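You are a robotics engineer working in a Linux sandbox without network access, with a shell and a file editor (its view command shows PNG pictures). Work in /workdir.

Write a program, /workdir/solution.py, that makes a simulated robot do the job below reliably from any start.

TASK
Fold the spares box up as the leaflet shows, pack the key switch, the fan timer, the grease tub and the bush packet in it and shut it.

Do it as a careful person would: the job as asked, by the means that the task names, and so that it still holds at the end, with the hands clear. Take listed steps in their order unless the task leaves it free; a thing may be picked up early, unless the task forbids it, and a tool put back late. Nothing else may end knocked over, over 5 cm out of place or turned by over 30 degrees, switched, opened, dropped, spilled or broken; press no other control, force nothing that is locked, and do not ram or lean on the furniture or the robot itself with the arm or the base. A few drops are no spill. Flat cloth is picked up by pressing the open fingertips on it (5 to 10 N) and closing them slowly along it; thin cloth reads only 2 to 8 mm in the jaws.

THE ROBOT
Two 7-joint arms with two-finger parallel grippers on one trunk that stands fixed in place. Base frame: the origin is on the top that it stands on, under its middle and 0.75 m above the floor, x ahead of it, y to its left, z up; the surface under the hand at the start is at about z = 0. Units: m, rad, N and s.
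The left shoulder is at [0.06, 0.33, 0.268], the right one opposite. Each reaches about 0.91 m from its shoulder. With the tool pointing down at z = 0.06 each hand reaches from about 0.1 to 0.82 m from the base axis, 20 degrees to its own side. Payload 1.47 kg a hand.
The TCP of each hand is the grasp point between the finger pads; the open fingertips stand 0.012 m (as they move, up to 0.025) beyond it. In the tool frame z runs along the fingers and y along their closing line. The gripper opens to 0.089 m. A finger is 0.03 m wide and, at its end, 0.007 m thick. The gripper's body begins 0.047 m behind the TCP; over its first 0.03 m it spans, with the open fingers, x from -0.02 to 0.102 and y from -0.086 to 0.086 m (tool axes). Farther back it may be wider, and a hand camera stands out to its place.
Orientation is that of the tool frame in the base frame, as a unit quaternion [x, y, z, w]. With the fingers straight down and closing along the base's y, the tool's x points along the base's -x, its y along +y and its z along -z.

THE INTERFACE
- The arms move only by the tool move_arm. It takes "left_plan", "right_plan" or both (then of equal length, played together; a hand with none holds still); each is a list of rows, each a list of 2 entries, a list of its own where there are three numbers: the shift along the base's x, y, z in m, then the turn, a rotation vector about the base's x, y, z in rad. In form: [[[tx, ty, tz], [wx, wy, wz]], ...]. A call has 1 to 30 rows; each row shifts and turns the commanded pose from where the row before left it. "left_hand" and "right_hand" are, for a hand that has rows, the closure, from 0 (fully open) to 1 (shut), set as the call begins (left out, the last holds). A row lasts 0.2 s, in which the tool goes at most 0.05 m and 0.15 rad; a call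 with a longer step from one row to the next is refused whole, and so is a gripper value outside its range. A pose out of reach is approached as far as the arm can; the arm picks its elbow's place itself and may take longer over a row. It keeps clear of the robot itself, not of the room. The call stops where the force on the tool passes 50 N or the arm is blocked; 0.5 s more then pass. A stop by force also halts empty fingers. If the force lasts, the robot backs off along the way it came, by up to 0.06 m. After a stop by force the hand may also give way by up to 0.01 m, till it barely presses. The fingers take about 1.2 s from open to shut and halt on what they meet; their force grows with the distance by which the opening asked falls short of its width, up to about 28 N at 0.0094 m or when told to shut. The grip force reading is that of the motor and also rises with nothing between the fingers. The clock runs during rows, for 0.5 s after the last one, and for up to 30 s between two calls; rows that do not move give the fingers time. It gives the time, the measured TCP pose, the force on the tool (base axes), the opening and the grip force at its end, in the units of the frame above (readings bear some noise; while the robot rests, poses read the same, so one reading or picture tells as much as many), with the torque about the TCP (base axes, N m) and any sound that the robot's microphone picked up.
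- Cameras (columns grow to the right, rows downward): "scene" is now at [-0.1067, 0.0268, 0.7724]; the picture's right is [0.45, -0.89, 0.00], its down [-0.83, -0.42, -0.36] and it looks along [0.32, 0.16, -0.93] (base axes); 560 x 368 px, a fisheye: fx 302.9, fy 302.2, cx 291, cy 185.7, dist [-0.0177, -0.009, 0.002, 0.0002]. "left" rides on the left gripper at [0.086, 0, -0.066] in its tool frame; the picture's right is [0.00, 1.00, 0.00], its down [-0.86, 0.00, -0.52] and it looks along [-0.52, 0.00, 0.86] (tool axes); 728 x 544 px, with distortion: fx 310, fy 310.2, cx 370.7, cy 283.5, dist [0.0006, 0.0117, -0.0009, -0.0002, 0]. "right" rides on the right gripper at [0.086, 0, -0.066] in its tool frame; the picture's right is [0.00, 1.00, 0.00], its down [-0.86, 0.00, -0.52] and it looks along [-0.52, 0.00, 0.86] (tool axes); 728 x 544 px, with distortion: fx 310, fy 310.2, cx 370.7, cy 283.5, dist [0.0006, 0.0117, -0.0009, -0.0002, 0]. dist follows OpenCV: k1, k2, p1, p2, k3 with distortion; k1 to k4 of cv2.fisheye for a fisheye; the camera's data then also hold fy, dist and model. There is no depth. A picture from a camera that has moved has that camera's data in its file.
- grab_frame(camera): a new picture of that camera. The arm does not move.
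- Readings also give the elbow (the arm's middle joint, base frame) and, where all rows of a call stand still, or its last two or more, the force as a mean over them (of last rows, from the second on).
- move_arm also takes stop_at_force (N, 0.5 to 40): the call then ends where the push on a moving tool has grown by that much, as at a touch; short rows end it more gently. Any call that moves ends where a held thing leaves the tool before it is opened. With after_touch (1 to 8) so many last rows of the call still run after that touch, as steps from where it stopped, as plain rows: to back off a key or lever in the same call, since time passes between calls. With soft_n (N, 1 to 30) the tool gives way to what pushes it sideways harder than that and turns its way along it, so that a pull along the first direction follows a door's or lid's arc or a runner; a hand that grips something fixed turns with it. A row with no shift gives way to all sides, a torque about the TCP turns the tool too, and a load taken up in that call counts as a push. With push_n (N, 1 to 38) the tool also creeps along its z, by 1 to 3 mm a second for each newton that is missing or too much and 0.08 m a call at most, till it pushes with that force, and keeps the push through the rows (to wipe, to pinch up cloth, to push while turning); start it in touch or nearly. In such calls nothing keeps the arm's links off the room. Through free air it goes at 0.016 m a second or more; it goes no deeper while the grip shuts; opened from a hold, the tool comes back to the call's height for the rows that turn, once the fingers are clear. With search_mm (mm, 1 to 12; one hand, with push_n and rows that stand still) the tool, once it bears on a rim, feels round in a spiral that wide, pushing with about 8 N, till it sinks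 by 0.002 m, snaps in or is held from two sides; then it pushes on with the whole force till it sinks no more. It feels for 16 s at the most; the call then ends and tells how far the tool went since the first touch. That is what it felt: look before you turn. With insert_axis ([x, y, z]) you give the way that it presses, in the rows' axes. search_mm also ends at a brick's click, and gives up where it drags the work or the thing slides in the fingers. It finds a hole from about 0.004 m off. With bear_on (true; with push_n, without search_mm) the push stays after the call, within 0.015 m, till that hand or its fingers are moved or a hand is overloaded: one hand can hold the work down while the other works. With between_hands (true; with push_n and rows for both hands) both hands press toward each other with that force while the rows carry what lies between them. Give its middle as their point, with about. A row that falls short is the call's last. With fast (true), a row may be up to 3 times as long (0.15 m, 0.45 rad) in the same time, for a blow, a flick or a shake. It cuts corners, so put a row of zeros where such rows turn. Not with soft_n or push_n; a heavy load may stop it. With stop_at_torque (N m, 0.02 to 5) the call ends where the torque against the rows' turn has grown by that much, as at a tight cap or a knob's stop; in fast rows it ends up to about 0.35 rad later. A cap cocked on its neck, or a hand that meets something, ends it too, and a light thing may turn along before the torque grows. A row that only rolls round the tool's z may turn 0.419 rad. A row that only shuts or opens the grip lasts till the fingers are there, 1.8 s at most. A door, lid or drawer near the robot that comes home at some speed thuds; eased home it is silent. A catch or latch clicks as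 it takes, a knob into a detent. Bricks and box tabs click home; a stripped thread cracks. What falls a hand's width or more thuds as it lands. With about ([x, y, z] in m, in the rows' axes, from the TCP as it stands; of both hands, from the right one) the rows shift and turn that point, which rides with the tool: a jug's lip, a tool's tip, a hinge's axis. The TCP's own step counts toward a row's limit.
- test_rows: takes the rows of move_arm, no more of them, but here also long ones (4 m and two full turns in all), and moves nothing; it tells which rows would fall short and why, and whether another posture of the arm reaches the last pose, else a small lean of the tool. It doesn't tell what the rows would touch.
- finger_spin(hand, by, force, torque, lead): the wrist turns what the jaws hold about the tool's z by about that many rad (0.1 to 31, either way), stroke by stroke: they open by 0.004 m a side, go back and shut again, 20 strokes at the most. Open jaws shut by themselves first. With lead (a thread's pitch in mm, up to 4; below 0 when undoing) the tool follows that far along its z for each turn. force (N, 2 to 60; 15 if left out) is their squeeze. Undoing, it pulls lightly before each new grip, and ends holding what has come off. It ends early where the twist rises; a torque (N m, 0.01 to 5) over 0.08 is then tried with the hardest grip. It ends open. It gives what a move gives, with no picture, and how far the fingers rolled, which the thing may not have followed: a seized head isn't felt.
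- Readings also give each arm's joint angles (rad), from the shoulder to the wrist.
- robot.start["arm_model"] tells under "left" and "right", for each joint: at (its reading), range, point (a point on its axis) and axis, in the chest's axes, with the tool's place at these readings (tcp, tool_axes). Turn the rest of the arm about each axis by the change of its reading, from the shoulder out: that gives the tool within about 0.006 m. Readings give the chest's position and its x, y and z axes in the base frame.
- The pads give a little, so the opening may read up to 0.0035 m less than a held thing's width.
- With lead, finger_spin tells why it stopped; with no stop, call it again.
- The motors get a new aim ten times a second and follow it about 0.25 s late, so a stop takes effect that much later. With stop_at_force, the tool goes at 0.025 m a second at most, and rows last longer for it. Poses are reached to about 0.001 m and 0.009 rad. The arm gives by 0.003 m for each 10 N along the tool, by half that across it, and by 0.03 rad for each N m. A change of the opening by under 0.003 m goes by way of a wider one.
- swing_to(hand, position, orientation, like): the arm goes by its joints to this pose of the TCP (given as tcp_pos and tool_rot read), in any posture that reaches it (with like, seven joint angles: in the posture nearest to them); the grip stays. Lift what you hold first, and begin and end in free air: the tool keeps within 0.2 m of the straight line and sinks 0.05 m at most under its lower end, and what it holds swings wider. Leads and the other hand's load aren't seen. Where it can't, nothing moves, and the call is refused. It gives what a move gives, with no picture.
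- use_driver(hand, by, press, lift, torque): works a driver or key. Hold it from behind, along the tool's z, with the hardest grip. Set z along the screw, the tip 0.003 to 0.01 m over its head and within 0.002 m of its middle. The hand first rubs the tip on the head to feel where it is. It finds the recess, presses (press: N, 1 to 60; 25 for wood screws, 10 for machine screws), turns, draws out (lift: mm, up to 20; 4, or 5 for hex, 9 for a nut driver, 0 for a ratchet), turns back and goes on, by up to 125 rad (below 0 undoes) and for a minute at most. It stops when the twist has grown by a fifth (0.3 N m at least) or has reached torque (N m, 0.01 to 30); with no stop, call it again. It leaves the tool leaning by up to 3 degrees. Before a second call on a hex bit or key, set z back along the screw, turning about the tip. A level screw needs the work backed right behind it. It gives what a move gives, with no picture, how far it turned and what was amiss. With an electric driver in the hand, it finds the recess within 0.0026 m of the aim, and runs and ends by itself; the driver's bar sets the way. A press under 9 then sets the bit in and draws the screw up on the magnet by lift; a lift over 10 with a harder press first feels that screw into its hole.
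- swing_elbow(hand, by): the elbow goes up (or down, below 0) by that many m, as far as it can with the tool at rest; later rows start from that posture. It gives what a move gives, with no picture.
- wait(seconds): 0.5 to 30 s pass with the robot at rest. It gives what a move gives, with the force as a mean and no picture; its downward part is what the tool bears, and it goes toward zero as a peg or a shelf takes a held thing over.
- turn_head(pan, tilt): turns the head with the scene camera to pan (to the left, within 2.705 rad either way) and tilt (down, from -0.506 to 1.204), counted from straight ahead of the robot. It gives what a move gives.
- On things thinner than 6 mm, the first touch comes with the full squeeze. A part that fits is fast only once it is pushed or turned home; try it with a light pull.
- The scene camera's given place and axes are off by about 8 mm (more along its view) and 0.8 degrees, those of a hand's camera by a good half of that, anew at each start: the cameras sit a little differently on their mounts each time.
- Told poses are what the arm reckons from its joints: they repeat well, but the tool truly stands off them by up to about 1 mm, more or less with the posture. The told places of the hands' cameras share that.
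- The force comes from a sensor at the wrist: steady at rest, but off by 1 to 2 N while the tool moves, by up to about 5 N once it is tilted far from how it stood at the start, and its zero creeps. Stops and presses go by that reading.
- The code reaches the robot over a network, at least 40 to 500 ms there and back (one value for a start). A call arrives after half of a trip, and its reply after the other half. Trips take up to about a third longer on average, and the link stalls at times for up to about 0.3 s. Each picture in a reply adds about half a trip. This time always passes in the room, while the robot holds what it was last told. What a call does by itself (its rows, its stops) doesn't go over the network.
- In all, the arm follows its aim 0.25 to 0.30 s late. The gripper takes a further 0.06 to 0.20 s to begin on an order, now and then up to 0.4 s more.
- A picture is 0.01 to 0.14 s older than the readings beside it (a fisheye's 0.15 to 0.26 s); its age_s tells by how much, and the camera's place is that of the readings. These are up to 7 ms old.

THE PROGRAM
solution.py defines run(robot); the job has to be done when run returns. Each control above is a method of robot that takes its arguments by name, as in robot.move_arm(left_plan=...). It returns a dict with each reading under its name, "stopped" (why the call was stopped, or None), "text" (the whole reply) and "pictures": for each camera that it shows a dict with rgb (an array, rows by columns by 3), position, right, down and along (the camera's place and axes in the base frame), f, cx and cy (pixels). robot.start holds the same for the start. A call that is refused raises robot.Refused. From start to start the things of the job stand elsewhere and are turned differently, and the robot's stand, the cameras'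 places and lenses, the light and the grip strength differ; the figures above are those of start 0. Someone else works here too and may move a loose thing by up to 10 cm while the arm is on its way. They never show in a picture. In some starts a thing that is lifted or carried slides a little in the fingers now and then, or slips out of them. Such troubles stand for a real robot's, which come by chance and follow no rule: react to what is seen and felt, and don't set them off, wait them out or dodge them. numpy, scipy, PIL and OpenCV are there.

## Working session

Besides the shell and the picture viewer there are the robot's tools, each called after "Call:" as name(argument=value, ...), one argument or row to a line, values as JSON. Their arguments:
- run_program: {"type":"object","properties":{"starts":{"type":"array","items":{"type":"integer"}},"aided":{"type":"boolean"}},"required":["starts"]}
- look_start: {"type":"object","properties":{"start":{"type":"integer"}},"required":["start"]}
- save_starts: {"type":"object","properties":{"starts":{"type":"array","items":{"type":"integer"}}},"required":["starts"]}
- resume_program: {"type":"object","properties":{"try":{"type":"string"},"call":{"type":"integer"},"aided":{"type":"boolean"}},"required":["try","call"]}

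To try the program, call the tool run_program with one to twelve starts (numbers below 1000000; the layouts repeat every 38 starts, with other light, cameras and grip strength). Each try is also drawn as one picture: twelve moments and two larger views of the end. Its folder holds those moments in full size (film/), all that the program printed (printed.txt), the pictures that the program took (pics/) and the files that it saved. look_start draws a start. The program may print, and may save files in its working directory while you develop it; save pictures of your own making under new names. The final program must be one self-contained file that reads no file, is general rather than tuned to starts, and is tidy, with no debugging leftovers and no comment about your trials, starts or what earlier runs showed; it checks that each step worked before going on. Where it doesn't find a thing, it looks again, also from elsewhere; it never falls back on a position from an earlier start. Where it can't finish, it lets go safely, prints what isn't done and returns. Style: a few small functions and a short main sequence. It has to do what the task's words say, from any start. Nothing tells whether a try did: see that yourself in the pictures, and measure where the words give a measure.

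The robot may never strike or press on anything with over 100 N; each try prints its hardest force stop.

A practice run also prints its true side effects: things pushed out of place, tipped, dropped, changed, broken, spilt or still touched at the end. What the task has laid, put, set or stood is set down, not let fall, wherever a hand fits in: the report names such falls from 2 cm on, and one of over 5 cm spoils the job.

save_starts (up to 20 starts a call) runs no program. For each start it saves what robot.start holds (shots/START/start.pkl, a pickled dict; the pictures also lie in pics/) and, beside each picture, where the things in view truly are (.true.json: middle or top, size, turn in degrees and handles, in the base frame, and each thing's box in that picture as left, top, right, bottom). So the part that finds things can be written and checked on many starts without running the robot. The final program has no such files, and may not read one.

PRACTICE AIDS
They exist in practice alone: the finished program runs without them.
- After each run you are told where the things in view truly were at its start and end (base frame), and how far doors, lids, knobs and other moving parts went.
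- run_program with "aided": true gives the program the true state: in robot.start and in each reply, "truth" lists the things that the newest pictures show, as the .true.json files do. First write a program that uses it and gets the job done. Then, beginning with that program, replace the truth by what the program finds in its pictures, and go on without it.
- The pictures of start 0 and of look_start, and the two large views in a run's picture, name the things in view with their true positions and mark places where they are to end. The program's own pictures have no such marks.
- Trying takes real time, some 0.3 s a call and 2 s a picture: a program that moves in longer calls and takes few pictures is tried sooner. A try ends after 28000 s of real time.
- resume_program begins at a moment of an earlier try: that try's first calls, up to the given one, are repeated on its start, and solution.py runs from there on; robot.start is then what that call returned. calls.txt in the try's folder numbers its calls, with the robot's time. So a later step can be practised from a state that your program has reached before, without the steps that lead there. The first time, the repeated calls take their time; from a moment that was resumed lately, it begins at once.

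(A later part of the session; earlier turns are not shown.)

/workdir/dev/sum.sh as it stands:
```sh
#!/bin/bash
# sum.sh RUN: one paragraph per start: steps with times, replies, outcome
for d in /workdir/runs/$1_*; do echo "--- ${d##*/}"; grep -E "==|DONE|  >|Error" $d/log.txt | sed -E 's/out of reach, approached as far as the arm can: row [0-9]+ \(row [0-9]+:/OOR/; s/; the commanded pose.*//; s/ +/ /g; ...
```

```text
truly, parts that move: spares box left back ear turns from 90 (shut) to 0 (open) degrees: 0 at the start, -27.9 to 166.3 on the way, 93.4 at the end; spares box left side turns from 90 (shut) to 0 (open) degrees: 0 at the start, 0 to 146.3 on the way, 89.3 at the end; spares box left front ear turns from 90 (shut) to 0 (open) degrees: -0 at the start, -27.9 to 165.9 on the way, 89.6 at the end; spares box left lid wing turns from 90 (shut) to 0 (open) degrees: 0 at the start, 0 to 148.9 on the way, 87.5 at the end; spares box back wall turns from 90 (shut) to 0 (open) degrees: -0 at the start, -0.8 to 90.7 on the way, 89.8 at the end; spares box lid turns from 90 (shut) to 0 (open) degrees: 0 at the start, -0.1 to 91.4 on the way, 91.4 at the end; spares box lid flap turns from 90 (shut) to 0 (open) degrees: 0 at the start, 0 to 134.1 on the way, 88.8 at the end; spares box front wall turns from 90 (shut) to 0 (open) degrees: -0 at the start, -0 to 92 on the way, 89.3 at the end

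start 156: the program ran to its end; ended at 973 s after 562 calls; force stops 0; side effects: none; picture: runs/055_start156/film.png
truly, at the start (base frame, m): spares box middle [0.211, 0.158, 0.002], turned 138.0 degrees; key switch middle [0.248, 0.66, 0.022], turned -153.0 degrees; spares box inside top [0.21, 0.157, 0.003], turned 138.0 degrees; fan timer middle [0.303, 0.587, 0.024], turned -153.0 degrees; grease tub middle [0.22, 0.539, 0.022], turned -153.0 degrees; bush packet middle [0.164, 0.611, 0.019], turned -63.0 degrees; box leaflet middle [0.575, 0.168, 0.133], turned -99.0 degrees; spares box left side middle [0.292, 0.085, 0.002], turned to 0.0 degrees (shut 90.0, open 0.0); spares box left front ear middle [0.356, 0.157, 0.002], turned to -0.0 degrees (shut 90.0, open 0.0); spares tray middle [0.24, 0.599, 0.007], turned -153.0 degrees; spares box left back ear middle [0.229, 0.016, 0.002], turned to 0.0 degrees (shut 90.0, open 0.0); rim cap middle [0.442, 0.025, 0.645], turned -90.0 degrees; rim cap middle [0.442, 0.07, 0.645], turned -90.0 degrees; spares box front wall middle [0.274, 0.228, 0.002], turned to -0.0 degrees (shut 90.0, open 0.0); rim cap middle [0.442, -0.02, 0.645], turned -90.0 degrees; spares box wall top middle [0.291, 0.248, 0.002], turned to -0.0 degrees (shut 90.0, open 0.0)
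truly, at the end (base frame, m): spares box inside top [0.334, 0.199, 0.003], turned -180.0 degrees; spares box wall top middle [0.334, 0.27, 0.047], turned to 86.3 degrees (shut 90.0, open 0.0); spares box lid middle [0.334, 0.194, 0.046], turned to 92.5 degrees (shut 90.0, open 0.0); spares box lid flap middle [0.334, 0.261, 0.027], turned to 87.2 degrees (shut 90.0, open 0.0); spares box inner wall middle [0.334, 0.266, 0.025], turned to 92.8 degrees (shut 90.0, open 0.0); spares box front wall middle [0.334, 0.273, 0.024], turned to 89.4 degrees (shut 90.0, open 0.0); spares box back wall middle [0.335, 0.129, 0.024], turned to 88.0 degrees (shut 90.0, open 0.0); spares box left lid wing middle [0.417, 0.198, 0.029], turned to 87.5 degrees (shut 90.0, open 0.0); spares box right lid wing middle [0.252, 0.197, 0.029], turned to 87.5 degrees (shut 90.0, open 0.0); spares box left side middle [0.421, 0.201, 0.024], turned to 89.3 degrees (shut 90.0, open 0.0); spares box right side middle [0.248, 0.2, 0.024], turned to 89.2 degrees (shut 90.0, open 0.0); box leaflet middle [0.575, 0.168, 0.133], turned -99.0 degrees; blue work shorts middle [0.39, -0.255, 0.029], its own corners (two of the hem, then the upper outer ends) [[0.356, -0.301, 0.002], [0.452, -0.29, 0.001], [0.458, -0.295, 0.035], [0.391, -0.342, 0.001]], the middle of its top edge [0.479, -0.243, 0.055], 24% lying open; rim cap middle [0.442, 0.025, 0.645], turned -90.0 degrees; rim cap middle [0.442, 0.07, 0.645], turned -90.0 degrees; rim cap middle [0.442, -0.02, 0.645], turned -90.0 degrees
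truly, parts that move: spares box left side turns from 90 (shut) to 0 (open) degrees: 0 at the start, 0 to 146.8 on the way, 89.3 at the end; spares box left front ear turns from 90 (shut) to 0 (open) degrees: -0 at the start, -27.9 to 171.9 on the way, 89.6 at the end; spares box left back ear turns from 90 (shut) to 0 (open) degrees: 0 at the start, -27.9 to 169.2 on the way, 93.5 at the end; spares box front wall turns from 90 (shut) to 0 (open) degrees: -0 at the start, -0 to 92.4 on the way, 89.4 at the end; spares box wall top turns from 90 (shut) to 0 (open) degrees: -0 at the start, -0.1 to 97.7 on the way, 86.3 at the end; spares box left lid wing turns from 90 (shut) to 0 (open) degrees: 0 at the start, -0.1 to 149.8 on the way, 87.5 at the end; spares box back wall turns from 90 (shut) to 0 (open) degrees: -0 at the start, -0.8 to 90.7 on the way, 88 at the end; spares box inner wall turns from 90 (shut) to 0 (open) degrees: 0 at the start, 0 to 110 on the way, 92.8 at the end

start 157: the program ran to its end; ended at 965 s after 524 calls; force stops 0; side effects: none; picture: runs/055_start157/film.png
truly, at the start (base frame, m): spares box middle [0.232, -0.152, 0.002], turned 97.0 degrees; key switch middle [0.275, 0.174, 0.022], turned 161.0 degrees; spares box inside top [0.231, -0.153, 0.003], turned 97.0 degrees; fan timer middle [0.26, 0.084, 0.024], turned 161.0 degrees; grease tub middle [0.168, 0.11, 0.022], turned 161.0 degrees; bush packet middle [0.181, 0.201, 0.019], turned -109.0 degrees; spares box inner wall middle [0.377, -0.135, 0.002], turned to 0.0 degrees (shut 90.0, open 0.0); spares box wall top middle [0.352, -0.138, 0.002], turned to -0.0 degrees (shut 90.0, open 0.0); spares box front wall middle [0.326, -0.141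, 0.002], turned to -0.0 degrees (shut 90.0, open 0.0); box leaflet middle [0.601, -0.04, 0.133], turned -85.0 degrees; fan vane middle [0.442, -0.09, 0.655], turned 0.0 degrees; spares box right front ear middle [0.315, -0.032, 0.002], turned to -0.0 degrees (shut 90.0, open 0.0); fan vane middle [0.442, -0.16, 0.655], turned 0.0 degrees; rim cap middle [0.442, 0.235, 0.645], turned -90.0 degrees; rim cap middle [0.442, 0.28, 0.645], turned -90.0 degrees; rim cap middle [0.442, -0.23, 0.645], turned -90.0 degrees
truly, at the end (base frame, m): spares box middle [0.358, -0.075, 0.002], turned 178.0 degrees; spares box inside top [0.358, -0.076, 0.003], turned 178.0 degrees; spares box wall top middle [0.36, -0.006, 0.047], turned to 85.0 degrees (shut 90.0, open 0.0); spares box lid middle [0.358, -0.08, 0.044], turned to 92.6 degrees (shut 90.0, open 0.0); spares box inner wall middle [0.36, -0.01, 0.025], turned to 94.1 degrees (shut 90.0, open 0.0); spares box lid flap middle [0.36, -0.014, 0.024], turned to 87.4 degrees (shut 90.0, open 0.0); spares box front wall middle [0.36, -0.003, 0.024], turned to 89.4 degrees (shut 90.0, open 0.0); spares box back wall middle [0.356, -0.147, 0.024], turned to 89.2 degrees (shut 90.0, open 0.0); spares box left lid wing middle [0.441, -0.08, 0.027], turned to 87.6 degrees (shut 90.0, open 0.0); spares box right lid wing middle [0.275, -0.076, 0.027], turned to 87.6 degrees (shut 90.0, open 0.0); spares box left side middle [0.445, -0.077, 0.024], turned to 89.5 degrees (shut 90.0, open 0.0); spares box right side middle [0.271, -0.072, 0.024], turned to 89.4 degrees (shut 90.0, open 0.0); box leaflet middle [0.601, -0.04, 0.133], turned -85.0 degrees; spares tray middle [0.225, 0.138, 0.007], turned 161.0 degrees; blue work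 shorts middle [0.391, -0.555, 0.029], its own corners (two of the hem, then the upper outer ends) [[0.356, -0.601, 0.002], [0.453, -0.59, 0.001], [0.458, -0.596, 0.035], [0.391, -0.642, 0.001]], the middle of its top edge [0.479, -0.543, 0.055], 24% lying open; rim cap middle [0.442, -0.23, 0.645], turned -90.0 degrees
truly, parts that move: spares box inner wall turns from 90 (shut) to 0 (open) degrees: 0 at the start, 0 to 107.5 on the way, 94.1 at the end; spares box wall top turns from 90 (shut) to 0 (open) degrees: -0 at the start, -0.1 to 97.7 on the way, 85 at the end; spares box front wall turns from 90 (shut) to 0 (open) degrees: -0 at the start, -0 to 91.2 on the way, 89.4 at the end; spares box right front ear turns from 90 (shut) to 0 (open) degrees: -0 at the start, -27.9 to 149.7 on the way, 89.6 at the end; spares box right side turns from 90 (shut) to 0 (open) degrees: 0 at the start, -0.1 to 146.2 on the way, 89.4 at the end; spares box left front ear turns from 90 (shut) to 0 (open) degrees: -0 at the start, -27.9 to 168.7 on the way, 89.6 at the end; spares box left side turns from 90 (shut) to 0 (open) degrees: 0 at the start, 0 to 146.7 on the way, 89.5 at the end; spares box back wall turns from 90 (shut) to 0 (open) degrees: -0 at the start, -0.2 to 90.8 on the way, 89.2 at the end

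start 163: the program ran to its end; ended at 1026 s after 554 calls; force stops 0; side effects: none; picture: runs/055_start163/film.png
truly, at the start (base frame, m): spares box middle [0.167, -0.067, 0.002], turned -118.0 degrees; key switch middle [0.247, 0.303, 0.022], turned -47.0 degrees; spares box inside top [0.169, -0.067, 0.003], turned -118.0 degrees; fan timer middle [0.303, 0.376, 0.024], turned -47.0 degrees; grease tub middle [0.371, 0.31, 0.022], turned -47.0 degrees; bush packet middle [0.318, 0.236, 0.019], turned 43.0 degrees; spares tray middle [0.308, 0.312, 0.007], turned -47.0 degrees; box leaflet middle [0.582, 0.031, 0.133], turned -92.0 degrees; spares box left back ear middle [0.301, -0.015, 0.002], turned to 0.0 degrees (shut 90.0, open 0.0); spares box left lid wing middle [0.378, -0.068, 0.002], turned to 0.0 degrees (shut 90.0, open 0.0); spares box left side middle [0.219, 0.03, 0.002], turned to 0.0 degrees (shut 90.0, open 0.0); fan vane middle [0.442, 0.08, 0.655], turned 0.0 degrees; fan vane middle [0.442, 0.01, 0.655], turned 0.0 degrees; fan vane middle [0.442, 0.15, 0.655], turned 0.0 degrees; fan head tray middle [0.56, 0.08, 0.645], turned -90.0 degrees; fan vane middle [0.442, -0.06, 0.655], turned 0.0 degrees
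truly, at the end (base frame, m): spares box inside top [0.353, 0.057, 0.003], turned 180.0 degrees; spares box wall top middle [0.354, 0.128, 0.047], turned to 85.6 degrees (shut 90.0, open 0.0); spares box lid middle [0.353, 0.052, 0.046], turned to 93.0 degrees (shut 90.0, open 0.0); spares box lid flap middle [0.354, 0.119, 0.027], turned to 86.6 degrees (shut 90.0, open 0.0); spares box inner wall middle [0.354, 0.124, 0.025], turned to 93.4 degrees (shut 90.0, open 0.0); spares box front wall middle [0.354, 0.131, 0.024], turned to 89.4 degrees (shut 90.0, open 0.0); spares box back wall middle [0.353, -0.014, 0.024], turned to 87.5 degrees (shut 90.0, open 0.0); spares box right lid wing middle [0.271, 0.055, 0.029], turned to 90.3 degrees (shut 90.0, open 0.0); spares box left lid wing middle [0.436, 0.054, 0.029], turned to 87.7 degrees (shut 90.0, open 0.0); spares box right side middle [0.267, 0.06, 0.024], turned to 89.5 degrees (shut 90.0, open 0.0); spares box left side middle [0.44, 0.058, 0.024], turned to 89.8 degrees (shut 90.0, open 0.0); box leaflet middle [0.582, 0.031, 0.133], turned -92.0 degrees; spares tray middle [0.308, 0.312, 0.007], turned -47.0 degrees; rim cap middle [0.442, -0.13, 0.645], turned -90.0 degrees; rim cap middle [0.442, -0.175, 0.645], turned -90.0 degrees; fan vane middle [0.442, 0.15, 0.655], turned 0.0 degrees
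truly, parts that move: spares box left back ear turns from 90 (shut) to 0 (open) degrees: 0 at the start, -28.1 to 169.3 on the way, 91.3 at the end; spares box left lid wing turns from 90 (shut) to 0 (open) degrees: 0 at the start, 0 to 151.2 on the way, 87.7 at the end; spares box left side turns from 90 (shut) to 0 (open) degrees: 0 at the start, 0 to 146.8 on the way, 89.8 at the end; spares box left front ear turns from 90 (shut) to 0 (open) degrees: -0 at the start, -28.2 to 169.4 on the way, 89.6 at the end; spares box back wall turns from 90 (shut) to 0 (open) degrees: -0 at the start, -0.2 to 90.8 on the way, 87.5 at the end; spares box lid turns from 90 (shut) to 0 (open) degrees: 0 at the start, -0.2 to 93 on the way, 93 at the end; spares box front wall turns from 90 (shut) to 0 (open) degrees: -0 at the start, -0.1 to 92.1 on the way, 89.4 at the end; spares box wall top turns from 90 (shut) to 0 (open) degrees: -0 at the start, -0.1 to 97.6 on the way, 85.6 at the end

start 165: the program ran to its end; ended at 1085 s after 529 calls; force stops 0; side effects: none; picture: runs/055_start165/film.png
truly, at the start (base frame, m): spares box middle [0.207, 0.224, 0.002], turned -176.0 degrees; key switch middle [0.314, 0.584, 0.022], turned 129.0 degrees; spares box inside top [0.207, 0.222, 0.003], turned -176.0 degrees; fan timer middle [0.253, 0.516, 0.024], turned 129.0 degrees; grease tub middle [0.19, 0.587, 0.022], turned 129.0 degrees; bush packet middle [0.249, 0.657, 0.019], turned -141.0 degrees; rim cap middle [0.442, 0.025, 0.645], turned -90.0 degrees; rim cap middle [0.442, 0.07, 0.645], turned -90.0 degrees; spares box left lid wing middle [0.319, 0.045, 0.002], turned to 0.0 degrees (shut 90.0, open 0.0); rim cap middle [0.442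, -0.02, 0.645], turned -90.0 degrees; spares box lid middle [0.221, 0.041, 0.002], turned to 0.0 degrees (shut 90.0, open 0.0); spares box left back ear middle [0.323, 0.138, 0.002], turned to 0.0 degrees (shut 90.0, open 0.0); hub cap middle [0.44, -0.085, 0.649], turned -90.0 degrees; spares box lid flap middle [0.227, -0.043, 0.002], turned to 0.0 degrees (shut 90.0, open 0.0); fan vane middle [0.442, 0.14, 0.655], turned 0.0 degrees; spares box back wall middle [0.214, 0.13, 0.002], turned to -0.0 degrees (shut 90.0, open 0.0)
truly, at the end (base frame, m): spares box middle [0.354, 0.196, 0.002], turned 180.0 degrees; spares box inside top [0.354, 0.195, 0.003], turned 180.0 degrees; spares box wall top middle [0.354, 0.265, 0.047], turned to 86.6 degrees (shut 90.0, open 0.0); spares box lid middle [0.354, 0.189, 0.047], turned to 92.4 degrees (shut 90.0, open 0.0); spares box lid flap middle [0.354, 0.257, 0.029], turned to 87.0 degrees (shut 90.0, open 0.0); spares box inner wall middle [0.354, 0.261, 0.025], turned to 92.5 degrees (shut 90.0, open 0.0); spares box front wall middle [0.354, 0.268, 0.024], turned to 89.4 degrees (shut 90.0, open 0.0); spares box back wall middle [0.354, 0.124, 0.024], turned to 87.2 degrees (shut 90.0, open 0.0); spares box right lid wing middle [0.272, 0.192, 0.03], turned to 87.6 degrees (shut 90.0, open 0.0); spares box left lid wing middle [0.437, 0.192, 0.03], turned to 88.0 degrees (shut 90.0, open 0.0); spares box right side middle [0.267, 0.197, 0.024], turned to 89.3 degrees (shut 90.0, open 0.0); spares box left side middle [0.441, 0.196, 0.024], turned to 89.5 degrees (shut 90.0, open 0.0); box leaflet middle [0.584, 0.1, 0.133], turned -82.0 degrees; blue work shorts middle [0.39, -0.255, 0.029], its own corners (two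 of the hem, then the upper outer ends) [[0.356, -0.301, 0.002], [0.452, -0.29, 0.001], [0.458, -0.295, 0.035], [0.391, -0.342, 0.001]], the middle of its top edge [0.479, -0.243, 0.055], 24% lying open; rim cap middle [0.442, 0.025, 0.645], turned -90.0 degrees; rim cap middle [0.442, 0.07, 0.645], turned -90.0 degrees
truly, parts that move: spares box left lid wing turns from 90 (shut) to 0 (open) degrees: 0 at the start, 0 to 151.6 on the way, 88 at the end; spares box lid turns from 90 (shut) to 0 (open) degrees: 0 at the start, -0.2 to 92.4 on the way, 92.4 at the end; spares box left back ear turns from 90 (shut) to 0 (open) degrees: 0 at the start, -27.9 to 166.5 on the way, 89.5 at the end; spares box lid flap turns from 90 (shut) to 0 (open) degrees: 0 at the start, 0 to 135.1 on the way, 87 at the end; spares box back wall turns from 90 (shut) to 0 (open) degrees: -0 at the start, -0.7 to 90.7 on the way, 87.2 at the end; spares box right lid wing turns from 90 (shut) to 0 (open) degrees: 0 at the start, 0 to 148.3 on the way, 87.6 at the end; spares box left side turns from 90 (shut) to 0 (open) degrees: 0 at the start, -0.1 to 146.7 on the way, 89.5 at the end; spares box right back ear turns from 90 (shut) to 0 (open) degrees: 0 at the start, -23.2 to 148 on the way, 89.3 at the end

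start 168: the program ran to its end; ended at 1017 s after 573 calls; force stops 0; side effects: none; picture: runs/055_start168/film.png
truly, at the start (base frame, m): spares box middle [0.215, -0.279, 0.002], turned -83.0 degrees; key switch middle [0.322, 0.198, 0.022], turned 157.0 degrees; spares box inside top [0.217, -0.279, 0.003], turned -83.0 degrees; fan timer middle [0.301, 0.109, 0.024], turned 157.0 degrees; grease tub middle [0.211, 0.141, 0.022], turned 157.0 degrees; bush packet middle [0.23, 0.231, 0.019], turned -113.0 degrees; spares box lid middle [0.397, -0.256, 0.002], turned to 0.0 degrees (shut 90.0, open 0.0); rim cap middle [0.442, 0.09, 0.645], turned -90.0 degrees; fan vane middle [0.442, -0.26, 0.655], turned 0.0 degrees; rim cap middle [0.442, -0.33, 0.645], turned -90.0 degrees; box leaflet middle [0.614, -0.193, 0.133], turned -86.0 degrees; rim cap middle [0.442, 0.135, 0.645], turned -90.0 degrees; fan vane middle [0.442, -0.19, 0.655], turned 0.0 degrees; spares box back wall middle [0.309, -0.267, 0.002], turned to -0.0 degrees (shut 90.0, open 0.0); spares box lid flap middle [0.481, -0.246, 0.002], turned to 0.0 degrees (shut 90.0, open 0.0); spares box left lid wing middle [0.388, -0.158, 0.002], turned to 0.0 degrees (shut 90.0, open 0.0)
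truly, at the end (base frame, m): spares box inside top [0.358, -0.056, 0.003], turned 179.0 degrees; spares box wall top middle [0.36, 0.014, 0.047], turned to 84.7 degrees (shut 90.0, open 0.0); spares box lid middle [0.358, -0.062, 0.045], turned to 93.6 degrees (shut 90.0, open 0.0); spares box lid flap middle [0.359, 0.006, 0.026], turned to 86.0 degrees (shut 90.0, open 0.0); spares box inner wall middle [0.359, 0.01, 0.025], turned to 94.3 degrees (shut 90.0, open 0.0); spares box front wall middle [0.36, 0.017, 0.024], turned to 89.4 degrees (shut 90.0, open 0.0); spares box back wall middle [0.357, -0.127, 0.024], turned to 87.2 degrees (shut 90.0, open 0.0); spares box right lid wing middle [0.276, -0.058, 0.028], turned to 88.8 degrees (shut 90.0, open 0.0); spares box left lid wing middle [0.441, -0.06, 0.028], turned to 87.6 degrees (shut 90.0, open 0.0); spares box right side middle [0.272, -0.053, 0.024], turned to 89.6 degrees (shut 90.0, open 0.0); spares box left side middle [0.445, -0.056, 0.024], turned to 89.7 degrees (shut 90.0, open 0.0); box leaflet middle [0.614, -0.193, 0.133], turned -86.0 degrees; spares tray middle [0.27, 0.165, 0.007], turned 157.0 degrees; rim cap middle [0.442, 0.09, 0.645], turned -90.0 degrees; fan vane middle [0.442, 0.02, 0.655], turned 0.0 degrees; fan vane middle [0.442, -0.19, 0.655], turned 0.0 degrees
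truly, parts that move: spares box lid turns from 90 (shut) to 0 (open) degrees: 0 at the start, -0.1 to 94.1 on the way, 93.6 at the end; spares box back wall turns from 90 (shut) to 0 (open) degrees: -0 at the start, -0.2 to 90.7 on the way, 87.2 at the end; spares box lid flap turns from 90 (shut) to 0 (open) degrees: 0 at the start, 0 to 136.1 on the way, 86 at the end; spares box left lid wing turns from 90 (shut) to 0 (open) degrees: 0 at the start, 0 to 149.1 on the way, 87.6 at the end; spares box left back ear turns from 90 (shut) to 0 (open) degrees: 0 at the start, -27.9 to 166.2 on the way, 89.4 at the end; spares box right back ear turns from 90 (shut) to 0 (open) degrees: 0 at the start, -27.5 to 157.9 on the way, 89.4 at the end; spares box right lid wing turns from 90 (shut) to 0 (open) degrees: 0 at the start, 0 to 151.4 on the way, 88.8 at the end; spares box left side turns from 90 (shut) to 0 (open) degrees: 0 at the start, -0.1 to 146.8 on the way, 89.7 at the end

start 173: the program ran to its end; ended at 978 s after 546 calls; force stops 0; side effects: none; picture: runs/055_start173/film.png
truly, at the start (base frame, m): spares box middle [0.225, 0.11, 0.002], turned -132.0 degrees; key switch middle [0.238, 0.579, 0.022], turned -173.0 degrees; spares box inside top [0.226, 0.109, 0.003], turned -132.0 degrees; fan timer middle [0.264, 0.492, 0.024], turned -173.0 degrees; grease tub middle [0.17, 0.476, 0.022], turned -173.0 degrees; bush packet middle [0.142, 0.563, 0.019], turned -83.0 degrees; box leaflet middle [0.579, 0.194, 0.133], turned -82.0 degrees; spares box left lid wing middle [0.429, 0.059, 0.003], turned to -0.0 degrees (shut 90.0, open 0.0); spares box left back ear middle [0.367, 0.128, 0.002], turned to -0.0 degrees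 (shut 90.0, open 0.0); spares box lid middle [0.361, -0.013, 0.003], turned to 0.4 degrees (shut 90.0, open 0.0); spares box lid flap middle [0.423, -0.069, 0.004], turned to 0.0 degrees (shut 90.0, open 0.0); spares box back wall middle [0.295, 0.047, 0.002], turned to 0.3 degrees (shut 90.0, open 0.0); spares box left side middle [0.298, 0.191, 0.002], turned to 0.0 degrees (shut 90.0, open 0.0); spares box right lid wing middle [0.296, -0.088, 0.003], turned to -0.0 degrees (shut 90.0, open 0.0); spares box right back ear middle [0.221, -0.033, 0.002], turned to -0.0 degrees (shut 90.0, open 0.0); spares tray middle [0.209, 0.526, 0.007], turned -173.0 degrees
truly, at the end (base frame, m): spares box inside top [0.355, 0.198, 0.003], turned -180.0 degrees; spares box wall top middle [0.355, 0.269, 0.047], turned to 86.8 degrees (shut 90.0, open 0.0); spares box lid middle [0.355, 0.195, 0.046], turned to 90.9 degrees (shut 90.0, open 0.0); spares box lid flap middle [0.355, 0.261, 0.027], turned to 89.3 degrees (shut 90.0, open 0.0); spares box inner wall middle [0.355, 0.265, 0.025], turned to 92.3 degrees (shut 90.0, open 0.0); spares box front wall middle [0.355, 0.272, 0.024], turned to 89.3 degrees (shut 90.0, open 0.0); spares box back wall middle [0.355, 0.128, 0.024], turned to 89.9 degrees (shut 90.0, open 0.0); spares box right lid wing middle [0.272, 0.197, 0.029], turned to 87.5 degrees (shut 90.0, open 0.0); spares box left lid wing middle [0.438, 0.198, 0.029], turned to 87.5 degrees (shut 90.0, open 0.0); spares box right side middle [0.268, 0.199, 0.024], turned to 89.2 degrees (shut 90.0, open 0.0); spares box left side middle [0.442, 0.201, 0.024], turned to 89.2 degrees (shut 90.0, open 0.0); box leaflet middle [0.579, 0.194, 0.133], turned -82.0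 degrees; blue work shorts middle [0.391, -0.253, 0.029], its own corners (two of the hem, then the upper outer ends) [[0.358, -0.299, 0.001], [0.452, -0.29, 0.001], [0.457, -0.294, 0.036], [0.391, -0.342, 0.001]], the middle of its top edge [0.479, -0.241, 0.055], 24% lying open; spares tray middle [0.209, 0.526, 0.007], turned -173.0 degrees; rim cap middle [0.442, 0.025, 0.645], turned -90.0 degrees; rim cap middle [0.442, 0.07, 0.645], turned -90.0 degrees
truly, parts that move: spares box left lid wing turns from 90 (shut) to 0 (open) degrees: -0 at the start, -0 to 149.3 on the way, 87.5 at the end; spares box left back ear turns from 90 (shut) to 0 (open) degrees: -0 at the start, -24.5 to 169.1 on the way, 95.6 at the end; spares box lid turns from 90 (shut) to 0 (open) degrees: 0.4 at the start, -0.2 to 90.9 on the way, 90.9 at the end; spares box lid flap turns from 90 (shut) to 0 (open) degrees: 0 at the start, 0 to 135.8 on the way, 89.3 at the end; spares box back wall turns from 90 (shut) to 0 (open) degrees: 0.3 at the start, -0.8 to 90.8 on the way, 89.9 at the end; spares box left side turns from 90 (shut) to 0 (open) degrees: 0 at the start, -0.1 to 145.1 on the way, 89.2 at the end; spares box right lid wing turns from 90 (shut) to 0 (open) degrees: -0 at the start, -0.1 to 147.6 on the way, 87.5 at the end; spares box right back ear turns from 90 (shut) to 0 (open) degrees: -0 at the start, -25 to 149 on the way, 89.6 at the end

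start 177: the program ran to its end; ended at 1130 s after 583 calls; force stops 0; side effects: none; picture: runs/055_start177/film.png
truly, at the start (base frame, m): spares box middle [0.215, 0.132, 0.002], turned -38.0 degrees; key switch middle [0.157, 0.625, 0.022], turned -109.0 degrees; spares box inside top [0.216, 0.133, 0.003], turned -38.0 degrees; fan timer middle [0.247, 0.609, 0.024], turned -109.0 degrees; grease tub middle [0.22, 0.518, 0.022], turned -109.0 degrees; bush packet middle [0.129, 0.532, 0.019], turned -19.0 degrees; spares tray middle [0.192, 0.575, 0.007], turned -109.0 degrees; spares box right side middle [0.301, 0.064, 0.002], turned to 0.0 degrees (shut 90.0, open 0.0); spares box right back ear middle [0.359, 0.138, 0.002], turned to 0.0 degrees (shut 90.0, open 0.0); box leaflet middle [0.577, 0.193, 0.133], turned -96.0 degrees; spares box right front ear middle [0.241, -0.012, 0.002], turned to -0.0 degrees (shut 90.0, open 0.0); rim cap middle [0.442, 0.025, 0.645], turned -90.0 degrees; rim cap middle [0.442, -0.02, 0.645], turned -90.0 degrees; rim cap middle [0.442, 0.07, 0.645], turned -90.0 degrees; spares box right lid wing middle [0.408, 0.216, 0.002], turned to 0.0 degrees (shut 90.0, open 0.0); hub cap middle [0.44, -0.085, 0.649], turned -90.0 degrees
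truly, at the end (base frame, m): spares box inside top [0.35, 0.188, 0.003], turned 179.0 degrees; spares box wall top middle [0.351, 0.259, 0.047], turned to 86.5 degrees (shut 90.0, open 0.0); spares box lid middle [0.35, 0.184, 0.045], turned to 92.0 degrees (shut 90.0, open 0.0); spares box lid flap middle [0.351, 0.251, 0.026], turned to 87.9 degrees (shut 90.0, open 0.0); spares box inner wall middle [0.351, 0.255, 0.025], turned to 92.6 degrees (shut 90.0, open 0.0); spares box front wall middle [0.351, 0.262, 0.024], turned to 89.4 degrees (shut 90.0, open 0.0); spares box back wall middle [0.349, 0.118, 0.024], turned to 89.0 degrees (shut 90.0, open 0.0); spares box right lid wing middle [0.267, 0.188, 0.028], turned to 87.5 degrees (shut 90.0, open 0.0); spares box left lid wing middle [0.433, 0.185, 0.028], turned to 87.5 degrees (shut 90.0, open 0.0); spares box right side middle [0.263, 0.192, 0.024], turned to 89.2 degrees (shut 90.0, open 0.0); spares box left side middle [0.437, 0.188, 0.024], turned to 89.3 degrees (shut 90.0, open 0.0); box leaflet middle [0.577, 0.193, 0.133], turned -96.0 degrees; blue work shorts middle [0.39, -0.255, 0.029], its own corners (two of the hem, then the upper outer ends) [[0.356, -0.301, 0.002], [0.452, -0.29, 0.001], [0.458, -0.296, 0.035], [0.391, -0.342, 0.001]], the middle of its top edge [0.479, -0.243, 0.055], 24% lying open; rim cap middle [0.442, 0.025, 0.645], turned -90.0 degrees; rim cap middle [0.442, 0.07, 0.645], turned -90.0 degrees; rim cap middle [0.442, -0.02, 0.645], turned -90.0 degrees
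truly, parts that move: spares box right side turns from 90 (shut) to 0 (open) degrees: 0 at the start, 0 to 144.6 on the way, 89.2 at the end; spares box right back ear turns from 90 (shut) to 0 (open) degrees: 0 at the start, -23.1 to 150.9 on the way, 89.5 at the end; spares box right front ear turns from 90 (shut) to 0 (open) degrees: -0 at the start, -23.1 to 159.9 on the way, 89.6 at the end; spares box right lid wing turns from 90 (shut) to 0 (open) degrees: 0 at the start, -0.1 to 149.8 on the way, 87.5 at the end; spares box front wall turns from 90 (shut) to 0 (open) degrees: -0 at the start, -0.1 to 91.9 on the way, 89.4 at the end; spares box wall top turns from 90 (shut) to 0 (open) degrees: -0 at the start, -0.1 to 98.1 on the way, 86.5 at the end; spares box back wall turns from 90 (shut) to 0 (open) degrees: -0 at the start, -0.7 to 90.7 on the way, 89 at the end; spares box inner wall turns from 90 (shut) to 0 (open) degrees: 0 at the start, 0 to 109.5 on the way, 92.6 at the end

start 179: the program ran to its end; ended at 1058 s after 538 calls; force stops 0; side effects: none; picture: runs/055_start179/film.png
truly, at the start (base frame, m): spares box middle [0.049, -0.157, 0.002], turned -85.0 degrees; key switch middle [0.22, 0.107, 0.022], turned 8.0 degrees; spares box inside top [0.051, -0.157, 0.003], turned -85.0 degrees; fan timer middle [0.193, 0.194, 0.024], turned 8.0 degrees; grease tub middle [0.287, 0.212, 0.022], turned 8.0 degrees; bush packet middle [0.315, 0.125, 0.019], turned 98.0 degrees; spares box lid flap middle [0.316, -0.135, 0.002], turned to 0.0 degrees (shut 90.0, open 0.0); spares box left lid wing middle [0.227, -0.043, 0.002], turned to 0.0 degrees (shut 90.0, open 0.0); spares tray middle [0.248, 0.161, 0.007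], turned 8.0 degrees; fan vane middle [0.392, -0.07, 0.655], turned 0.0 degrees; box leaflet middle [0.544, -0.146, 0.133], turned -85.0 degrees; spares box lid middle [0.232, -0.142, 0.002], turned to -0.0 degrees (shut 90.0, open 0.0); fan vane middle [0.392, 0.0, 0.655], turned 0.0 degrees; fan vane middle [0.392, -0.14, 0.655], turned 0.0 degrees; fan head tray middle [0.51, -0.07, 0.645], turned -90.0 degrees; fan vane middle [0.392, 0.07, 0.655], turned 0.0 degrees
truly, at the end (base frame, m): spares box inside top [0.333, -0.056, 0.003], turned 179.0 degrees; spares box wall top middle [0.334, 0.015, 0.047], turned to 86.9 degrees (shut 90.0, open 0.0); spares box lid middle [0.333, -0.06, 0.044], turned to 94.1 degrees (shut 90.0, open 0.0); spares box inner wall middle [0.334, 0.011, 0.025], turned to 92.1 degrees (shut 90.0, open 0.0); spares box front wall middle [0.335, 0.018, 0.024], turned to 89.4 degrees (shut 90.0, open 0.0); spares box lid flap middle [0.334, 0.007, 0.023], turned to 85.7 degrees (shut 90.0, open 0.0); spares box back wall middle [0.332, -0.126, 0.024], turned to 88.3 degrees (shut 90.0, open 0.0); spares box left lid wing middle [0.416, -0.059, 0.027], turned to 87.6 degrees (shut 90.0, open 0.0); spares box right lid wing middle [0.251, -0.057, 0.027], turned to 87.7 degrees (shut 90.0, open 0.0); spares box left side middle [0.42, -0.055, 0.024], turned to 89.8 degrees (shut 90.0, open 0.0); spares box right side middle [0.247, -0.052, 0.024], turned to 89.6 degrees (shut 90.0, open 0.0); box leaflet middle [0.544, -0.146, 0.133], turned -85.0 degrees; spares tray middle [0.248, 0.161, 0.007], turned 8.0 degrees; rim cap middle [0.392, -0.28, 0.645], turned -90.0 degrees; fan vane middle [0.392, 0.0, 0.655], turned 0.0 degrees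; fan vane middle [0.392, -0.21, 0.655], turned 0.0 degrees
truly, parts that move: spares box lid flap turns from 90 (shut) to 0 (open) degrees: 0 at the start, 0 to 135.8 on the way, 85.7 at the end; spares box left lid wing turns from 90 (shut) to 0 (open) degrees: 0 at the start, 0 to 149 on the way, 87.6 at the end; spares box lid turns from 90 (shut) to 0 (open) degrees: -0 at the start, -0.1 to 94.1 on the way, 94.1 at the end; spares box left back ear turns from 90 (shut) to 0 (open) degrees: 0 at the start, -27.9 to 169.6 on the way, 96.3 at the end; spares box right lid wing turns from 90 (shut) to 0 (open) degrees: 0 at the start, 0 to 150 on the way, 87.7 at the end; spares box back wall turns from 90 (shut) to 0 (open) degrees: -0 at the start, -0.2 to 90.8 on the way, 88.3 at the end; spares box right back ear turns from 90 (shut) to 0 (open) degrees: 0 at the start, -27.9 to 157.7 on the way, 90.1 at the end; spares box left side turns from 90 (shut) to 0 (open) degrees: 0 at the start, -0.1 to 146.7 on the way, 89.8 at the end

start 186: the program ran to its end; ended at 1037 s after 583 calls; force stops 1, the hardest at 50 N; side effects: none; picture: runs/055_start186/film.png
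truly, at the start (base frame, m): spares box middle [0.191, -0.11, 0.002], turned -78.0 degrees; key switch middle [0.283, 0.133, 0.022], turned 76.0 degrees; spares box inside top [0.193, -0.11, 0.003], turned -78.0 degrees; fan timer middle [0.192, 0.14, 0.024], turned 76.0 degrees; grease tub middle [0.209, 0.233, 0.022], turned 76.0 degrees; bush packet middle [0.301, 0.229, 0.019], turned 166.0 degrees; spares box lid flap middle [0.453, -0.053, 0.002], turned to 0.0 degrees (shut 90.0, open 0.0); box leaflet middle [0.596, -0.239, 0.133], turned -98.0 degrees; spares box lid middle [0.37, -0.071, 0.002], turned to 0.0 degrees (shut 90.0, open 0.0); spares box right lid wing middle [0.394, -0.167, 0.002], turned to 0.0 degrees (shut 90.0, open 0.0); spares box left lid wing middle [0.352, 0.026, 0.002], turned to 0.0 degrees (shut 90.0, open 0.0); spares box back wall middle [0.284, -0.09, 0.002], turned to -0.0 degrees (shut 90.0, open 0.0); spares box right back ear middle [0.306, -0.197, 0.002], turned to 0.0 degrees (shut 90.0, open 0.0); spares tray middle [0.242, 0.179, 0.007], turned 76.0 degrees; spares box left back ear middle [0.26, 0.016, 0.002], turned to 0.0 degrees (shut 90.0, open 0.0); rim cap middle [0.442, 0.18, 0.645], turned -90.0 degrees
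truly, at the end (base frame, m): spares box wall top middle [0.359, 0.043, 0.047], turned to 84.7 degrees (shut 90.0, open 0.0); spares box lid middle [0.357, -0.033, 0.048], turned to 91.4 degrees (shut 90.0, open 0.0); spares box lid flap middle [0.358, 0.034, 0.031], turned to 88.0 degrees (shut 90.0, open 0.0); spares box inner wall middle [0.359, 0.039, 0.025], turned to 94.4 degrees (shut 90.0, open 0.0); spares box front wall middle [0.359, 0.046, 0.024], turned to 89.4 degrees (shut 90.0, open 0.0); spares box right lid wing middle [0.276, -0.028, 0.031], turned to 90.8 degrees (shut 90.0, open 0.0); spares box back wall middle [0.356, -0.099, 0.024], turned to 87.3 degrees (shut 90.0, open 0.0); spares box left lid wing middle [0.44, -0.031, 0.031], turned to 87.6 degrees (shut 90.0, open 0.0); spares box right side middle [0.271, -0.024, 0.024], turned to 89.4 degrees (shut 90.0, open 0.0); spares box left side middle [0.444, -0.027, 0.024], turned to 89.7 degrees (shut 90.0, open 0.0); box leaflet middle [0.606, -0.244, 0.133], turned -99.0 degrees; spares tray middle [0.242, 0.179, 0.007], turned 76.0 degrees; rim cap middle [0.442, 0.09, 0.645], turned -90.0 degrees; fan vane middle [0.442, 0.02, 0.655], turned 0.0 degrees; fan vane middle [0.442, -0.19, 0.655], turned 0.0 degrees; rim cap middle [0.442, 0.135, 0.645], turned -90.0 degrees
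truly, parts that move: spares box lid flap turns from 90 (shut) to 0 (open) degrees: 0 at the start, 0 to 135.7 on the way, 88 at the end; spares box lid turns from 90 (shut) to 0 (open) degrees: 0 at the start, -0.2 to 91.7 on the way, 91.4 at the end; spares box right lid wing turns from 90 (shut) to 0 (open) degrees: 0 at the start, -0.1 to 152.6 on the way, 90.8 at the end; spares box left lid wing turns from 90 (shut) to 0 (open) degrees: 0 at the start, 0 to 148.8 on the way, 87.6 at the end; spares box back wall turns from 90 (shut) to 0 (open) degrees: -0 at the start, -0.3 to 90.8 on the way, 87.3 at the end; spares box right back ear turns from 90 (shut) to 0 (open) degrees: 0 at the start, -27.3 to 157.7 on the way, 90 at the end; spares box left back ear turns from 90 (shut) to 0 (open) degrees: 0 at the start, -27.9 to 172 on the way, 91.5 at the end; spares box right side turns from 90 (shut) to 0 (open) degrees: 0 at the start, 0 to 145.9 on the way, 89.4 at the end
```

```bash
cd /workdir; bash dev/sum.sh 055 "push|pressed|touch" 1300 | sed -E 's/ t=[0-9]+//g; s/\[[0-9]+\] ([a-z])/\1/g; s/> stop \(left hand\): the held thing left the tool/LEFT/g'
```

```text
--- 055_start151
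far side|near side|near back ear|far back ear|far front ear|near front ear|front wall|[302] > heard: click, click|far wing|tuck|near wing|back wall|back wall|key switch|fan timer|grease tub|bush packet|lid|[586] DONE|
--- 055_start152
far side|near side|near back ear|far back ear|far front ear|near front ear|front wall|[244] > heard: click, click|far wing|tuck|near wing|back wall|back wall|key switch|fan timer|grease tub|bush packet|lid|[521] DONE|
--- 055_start153
far side|near side|near back ear|near back ear|far back ear|far front ear|near front ear|front wall|[258] LEFT|[269] > heard: click, click|far wing|tuck|near wing|back wall|back wall|key switch|fan timer|grease tub|bush packet|[525] LEFT|bush packet|lid|[600] DONE|
--- 055_start156
far side|near side|near back ear|near back ear|far back ear|far front ear|near front ear|front wall|[265] LEFT|[276] > heard: click, click|far wing|tuck|near wing|back wall|back wall|key switch|fan timer|grease tub|bush packet|lid|[562] DONE|
--- 055_start157
far side|near side|near back ear|far back ear|far front ear|near front ear|front wall|[258] > heard: click, click|far wing|tuck|near wing|back wall|back wall|key switch|fan timer|grease tub|bush packet|lid|[524] DONE|
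--- 055_start163
far side|near side|near back ear|far back ear|far front ear|near front ear|front wall|[271] > heard: click, click|far wing|tuck|near wing|near wing|back wall|back wall|key switch|fan timer|grease tub|bush packet|lid|[554] DONE|
--- 055_start165
far side|near side|near back ear|far back ear|far front ear|near front ear|front wall|[232] LEFT|[233] LEFT|[244] > heard: click, click|far wing|tuck|near wing|back wall|back wall|key switch|fan timer|grease tub|bush packet|lid|[529] DONE|
--- 055_start168
far side|near side|near back ear|far back ear|far front ear|near front ear|front wall|[268] > heard: click, click|far wing|tuck|near wing|near wing|back wall|back wall|key switch|fan timer|grease tub|bush packet|lid|[573] DONE|
--- 055_start173
far side|near side|near back ear|far back ear|far front ear|near front ear|front wall|[256] > heard: click, click|far wing|tuck|near wing|back wall|back wall|key switch|fan timer|grease tub|bush packet|lid|[546] DONE|
--- 055_start177
far side|near side|near back ear|near back ear|far back ear|far front ear|near front ear|front wall|[294] LEFT|[305] > heard: click, click|far wing|tuck|near wing|back wall|back wall|key switch|fan timer|grease tub|bush packet|lid|[583] DONE|
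--- 055_start179
far side|near side|near back ear|far back ear|far front ear|near front ear|front wall|[256] LEFT|[257] LEFT|[268] > heard: click, click|far wing|tuck|near wing|back wall|back wall|key switch|fan timer|grease tub|bush packet|lid|[538] DONE|
--- 055_start186
far side|near side|near back ear|far back ear|far front ear|near front ear|front wall|[235] > stop (right hand): F passed its limit at 50 N (the readings are from after the stop)|[249] LEFT|[263] > heard: click, click|far wing|tuck|near wing|near wing|back wall|back wall|key switch|[452] LEFT|key switch|fan timer|grease tub|bush packet|lid|[583] DONE|
```

```bash
cd /workdir && for d in runs/055_*; do echo "${d##*_}: $(grep -A1 'fit q' $d/log.txt | grep truly | sed -E 's/.*truly ([a-z]+) [a-z]+ along.across/\1/; s/ +/ /g; s/ tilt 0 age 0//; s/z \[0.003, [0-9.]+\]//' | tr '\n' ';')"; done; sed -n '/== front wall/,/== far wing/p' runs/055_start186/log.txt | grep -v scan | cut -c1-150 | head -40
```

```text
start151: key [ 0.8 -2. ] yaw -0.1 ;fan [ 3.6 -1.1] yaw -0.1 ;grease [0.4 0. ] yaw -2.1 ;bush [ 2.4 -0.1] yaw 0.2 ;
start152: key [-3.8 -0.1] yaw -0.4 ;fan [ 1.2 -0.2] yaw -0.4 ;grease [-3.9 0.4] yaw -10.4 ;bush [2.1 0.2] yaw -2.1 ;
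start153: key [ 0. -0.5] yaw 0.1 ;fan [-1.8 2.1] yaw 0.1 ;grease [-2.2 -0.7] yaw -6.9 ;bush [245.7 160.7] yaw -65.9 z [0.0, 0.036] tilt 90 age 0;bush [-2.6 2.7] yaw -0.9  tilt 90 age 0;
start156: key [-4.3 -1.8] yaw 0.3 ;fan [0.4 0.2] yaw -0.7 ;grease [-2. -0.5] yaw 14.3 ;bush [3.8 1.5] yaw 0.1 ;
start157: key [-1.9 -0.1] yaw -0.4 ;fan [0.6 0.3] yaw -0.4 ;grease [-0.3 -0.3] yaw -3.4 ;bush [1.4 0.2] yaw -0.5 ;
start163: key [-0.9 -2.4] yaw -0.4 ;fan [ 0.6 -1.7] yaw -0.3 ;grease [-2.4 -0. ] yaw -1.3 ;bush [1.1 0.6] yaw -0.4 ;
start165: key [ 1.4 -1.3] yaw -0.4 ;fan [ 1. -0.9] yaw -0.4 ;grease [-2.3 -1.3] yaw -6.4 ;bush [ 2.1 -0.2] yaw -0.4 ;
start168: key [-3.1 0.5] yaw 0.0 ;fan [ 1.3 -0.2] yaw -0.0 ;grease [1.2 1.2] yaw -8.0 ;bush [-1.1 1.4] yaw -0.3 ;
start173: key [-1.7 -0.6] yaw 0.3 ;fan [-0.5 1.1] yaw 0.2 ;grease [0.3 0.1] yaw -6.7 ;bush [-1. 0.2] yaw 0.2 ;
start177: key [-2.7 -0.8] yaw -0.3 ;fan [ 1.3 -0.8] yaw -0.4 ;grease [-1.7 0.6] yaw -4.3 ;bush [2.5 0.5] yaw -0.3 ;
start179: key [ 0.3 -0.2] yaw 0.0 ;fan [-0.4 -0. ] yaw 0.1 ;grease [-0.4 -0.9] yaw -8.0 ;bush [1.7 0.7] yaw -0.1 ;
start186: key [177.9 15.4] yaw -15.2 z [0.008, 0.036];key [-0.8 -2.1] yaw -0.2 ;fan [0.4 0.4] yaw -0.2 ;grease [-3.5 -0.6] yaw -0.2 ;bush [-3.4 -1.2] yaw 0.1 ;
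[204] == front wall t=392
[210] pressed [-4.  -0.9 25.9] [ 325.5 -223.9    4.     2.3    3.7  -22.7]
[211] bear [-4.6 -1.5 30.2] [ 325.5 -223.9    3.9    2.3    3.6  -22.7]
[218] edge 0.6 [-1.2 -0.1] [1.3 6.5 1.1]
[221]   loosened FW=1.1 IW=1.4 WT=1.4
[227] edge 0.6 [-0.   0.2] [0.3 5.8 0.6]
[228] lifted 12 [ 4.6 -1.4] -0.7
[229] lifted 21 [ 5.5 -1.5] -2.1
[230] lifted 27 [ 7.4 -1.5] -3.2
[231] lifted 33 [ 6.9 -1.7] -3.5
[232] lifted 39 [ 4.6 -1.3] -5.6
[233] lifted 48 [ 4.1 -1.8] -6.9
[234] lifted 63 [ 1.5 -1.4] -8.6
[235]   > stopped in row 11 (right hand): the force on the tool passed its limit at 50 N (the readings are from after the stop); the commanded pose is
[236]   pried FW=23.0 IW=0.6 WT=7.3
[238] rolled [0.5 0.1 3.7]
[239] topped [ 0.7 -0.5  2.1] 51.7
[249]   > stopped in row 3 (left hand): the held thing left the tool; the commanded pose is now the measured one
[251] down [-0.5  3.1  6. ] 29.2 8.0
[252] pinch 18.4 [-0.7  4.3  2.6]
[254] down [-0.9  4.2  2.6] 29.5 7.4
[255] pinch 9.4 [-0.4  3.2  0.2]
[263]   > heard: click, click
[263] seated [-4.   4.1 15.3] 48.8
[267]   fit q=96 [ 323.9 -164.8    2.6] err [-1.1  1.2  0.6] FS=87/89 NS=89/89 FFE=90/90 NFE=90/90 FBE=98/98 NBE=90/90 FW=90/89 WT=90/84 IW=90/95
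[267] == far wing t=497
```

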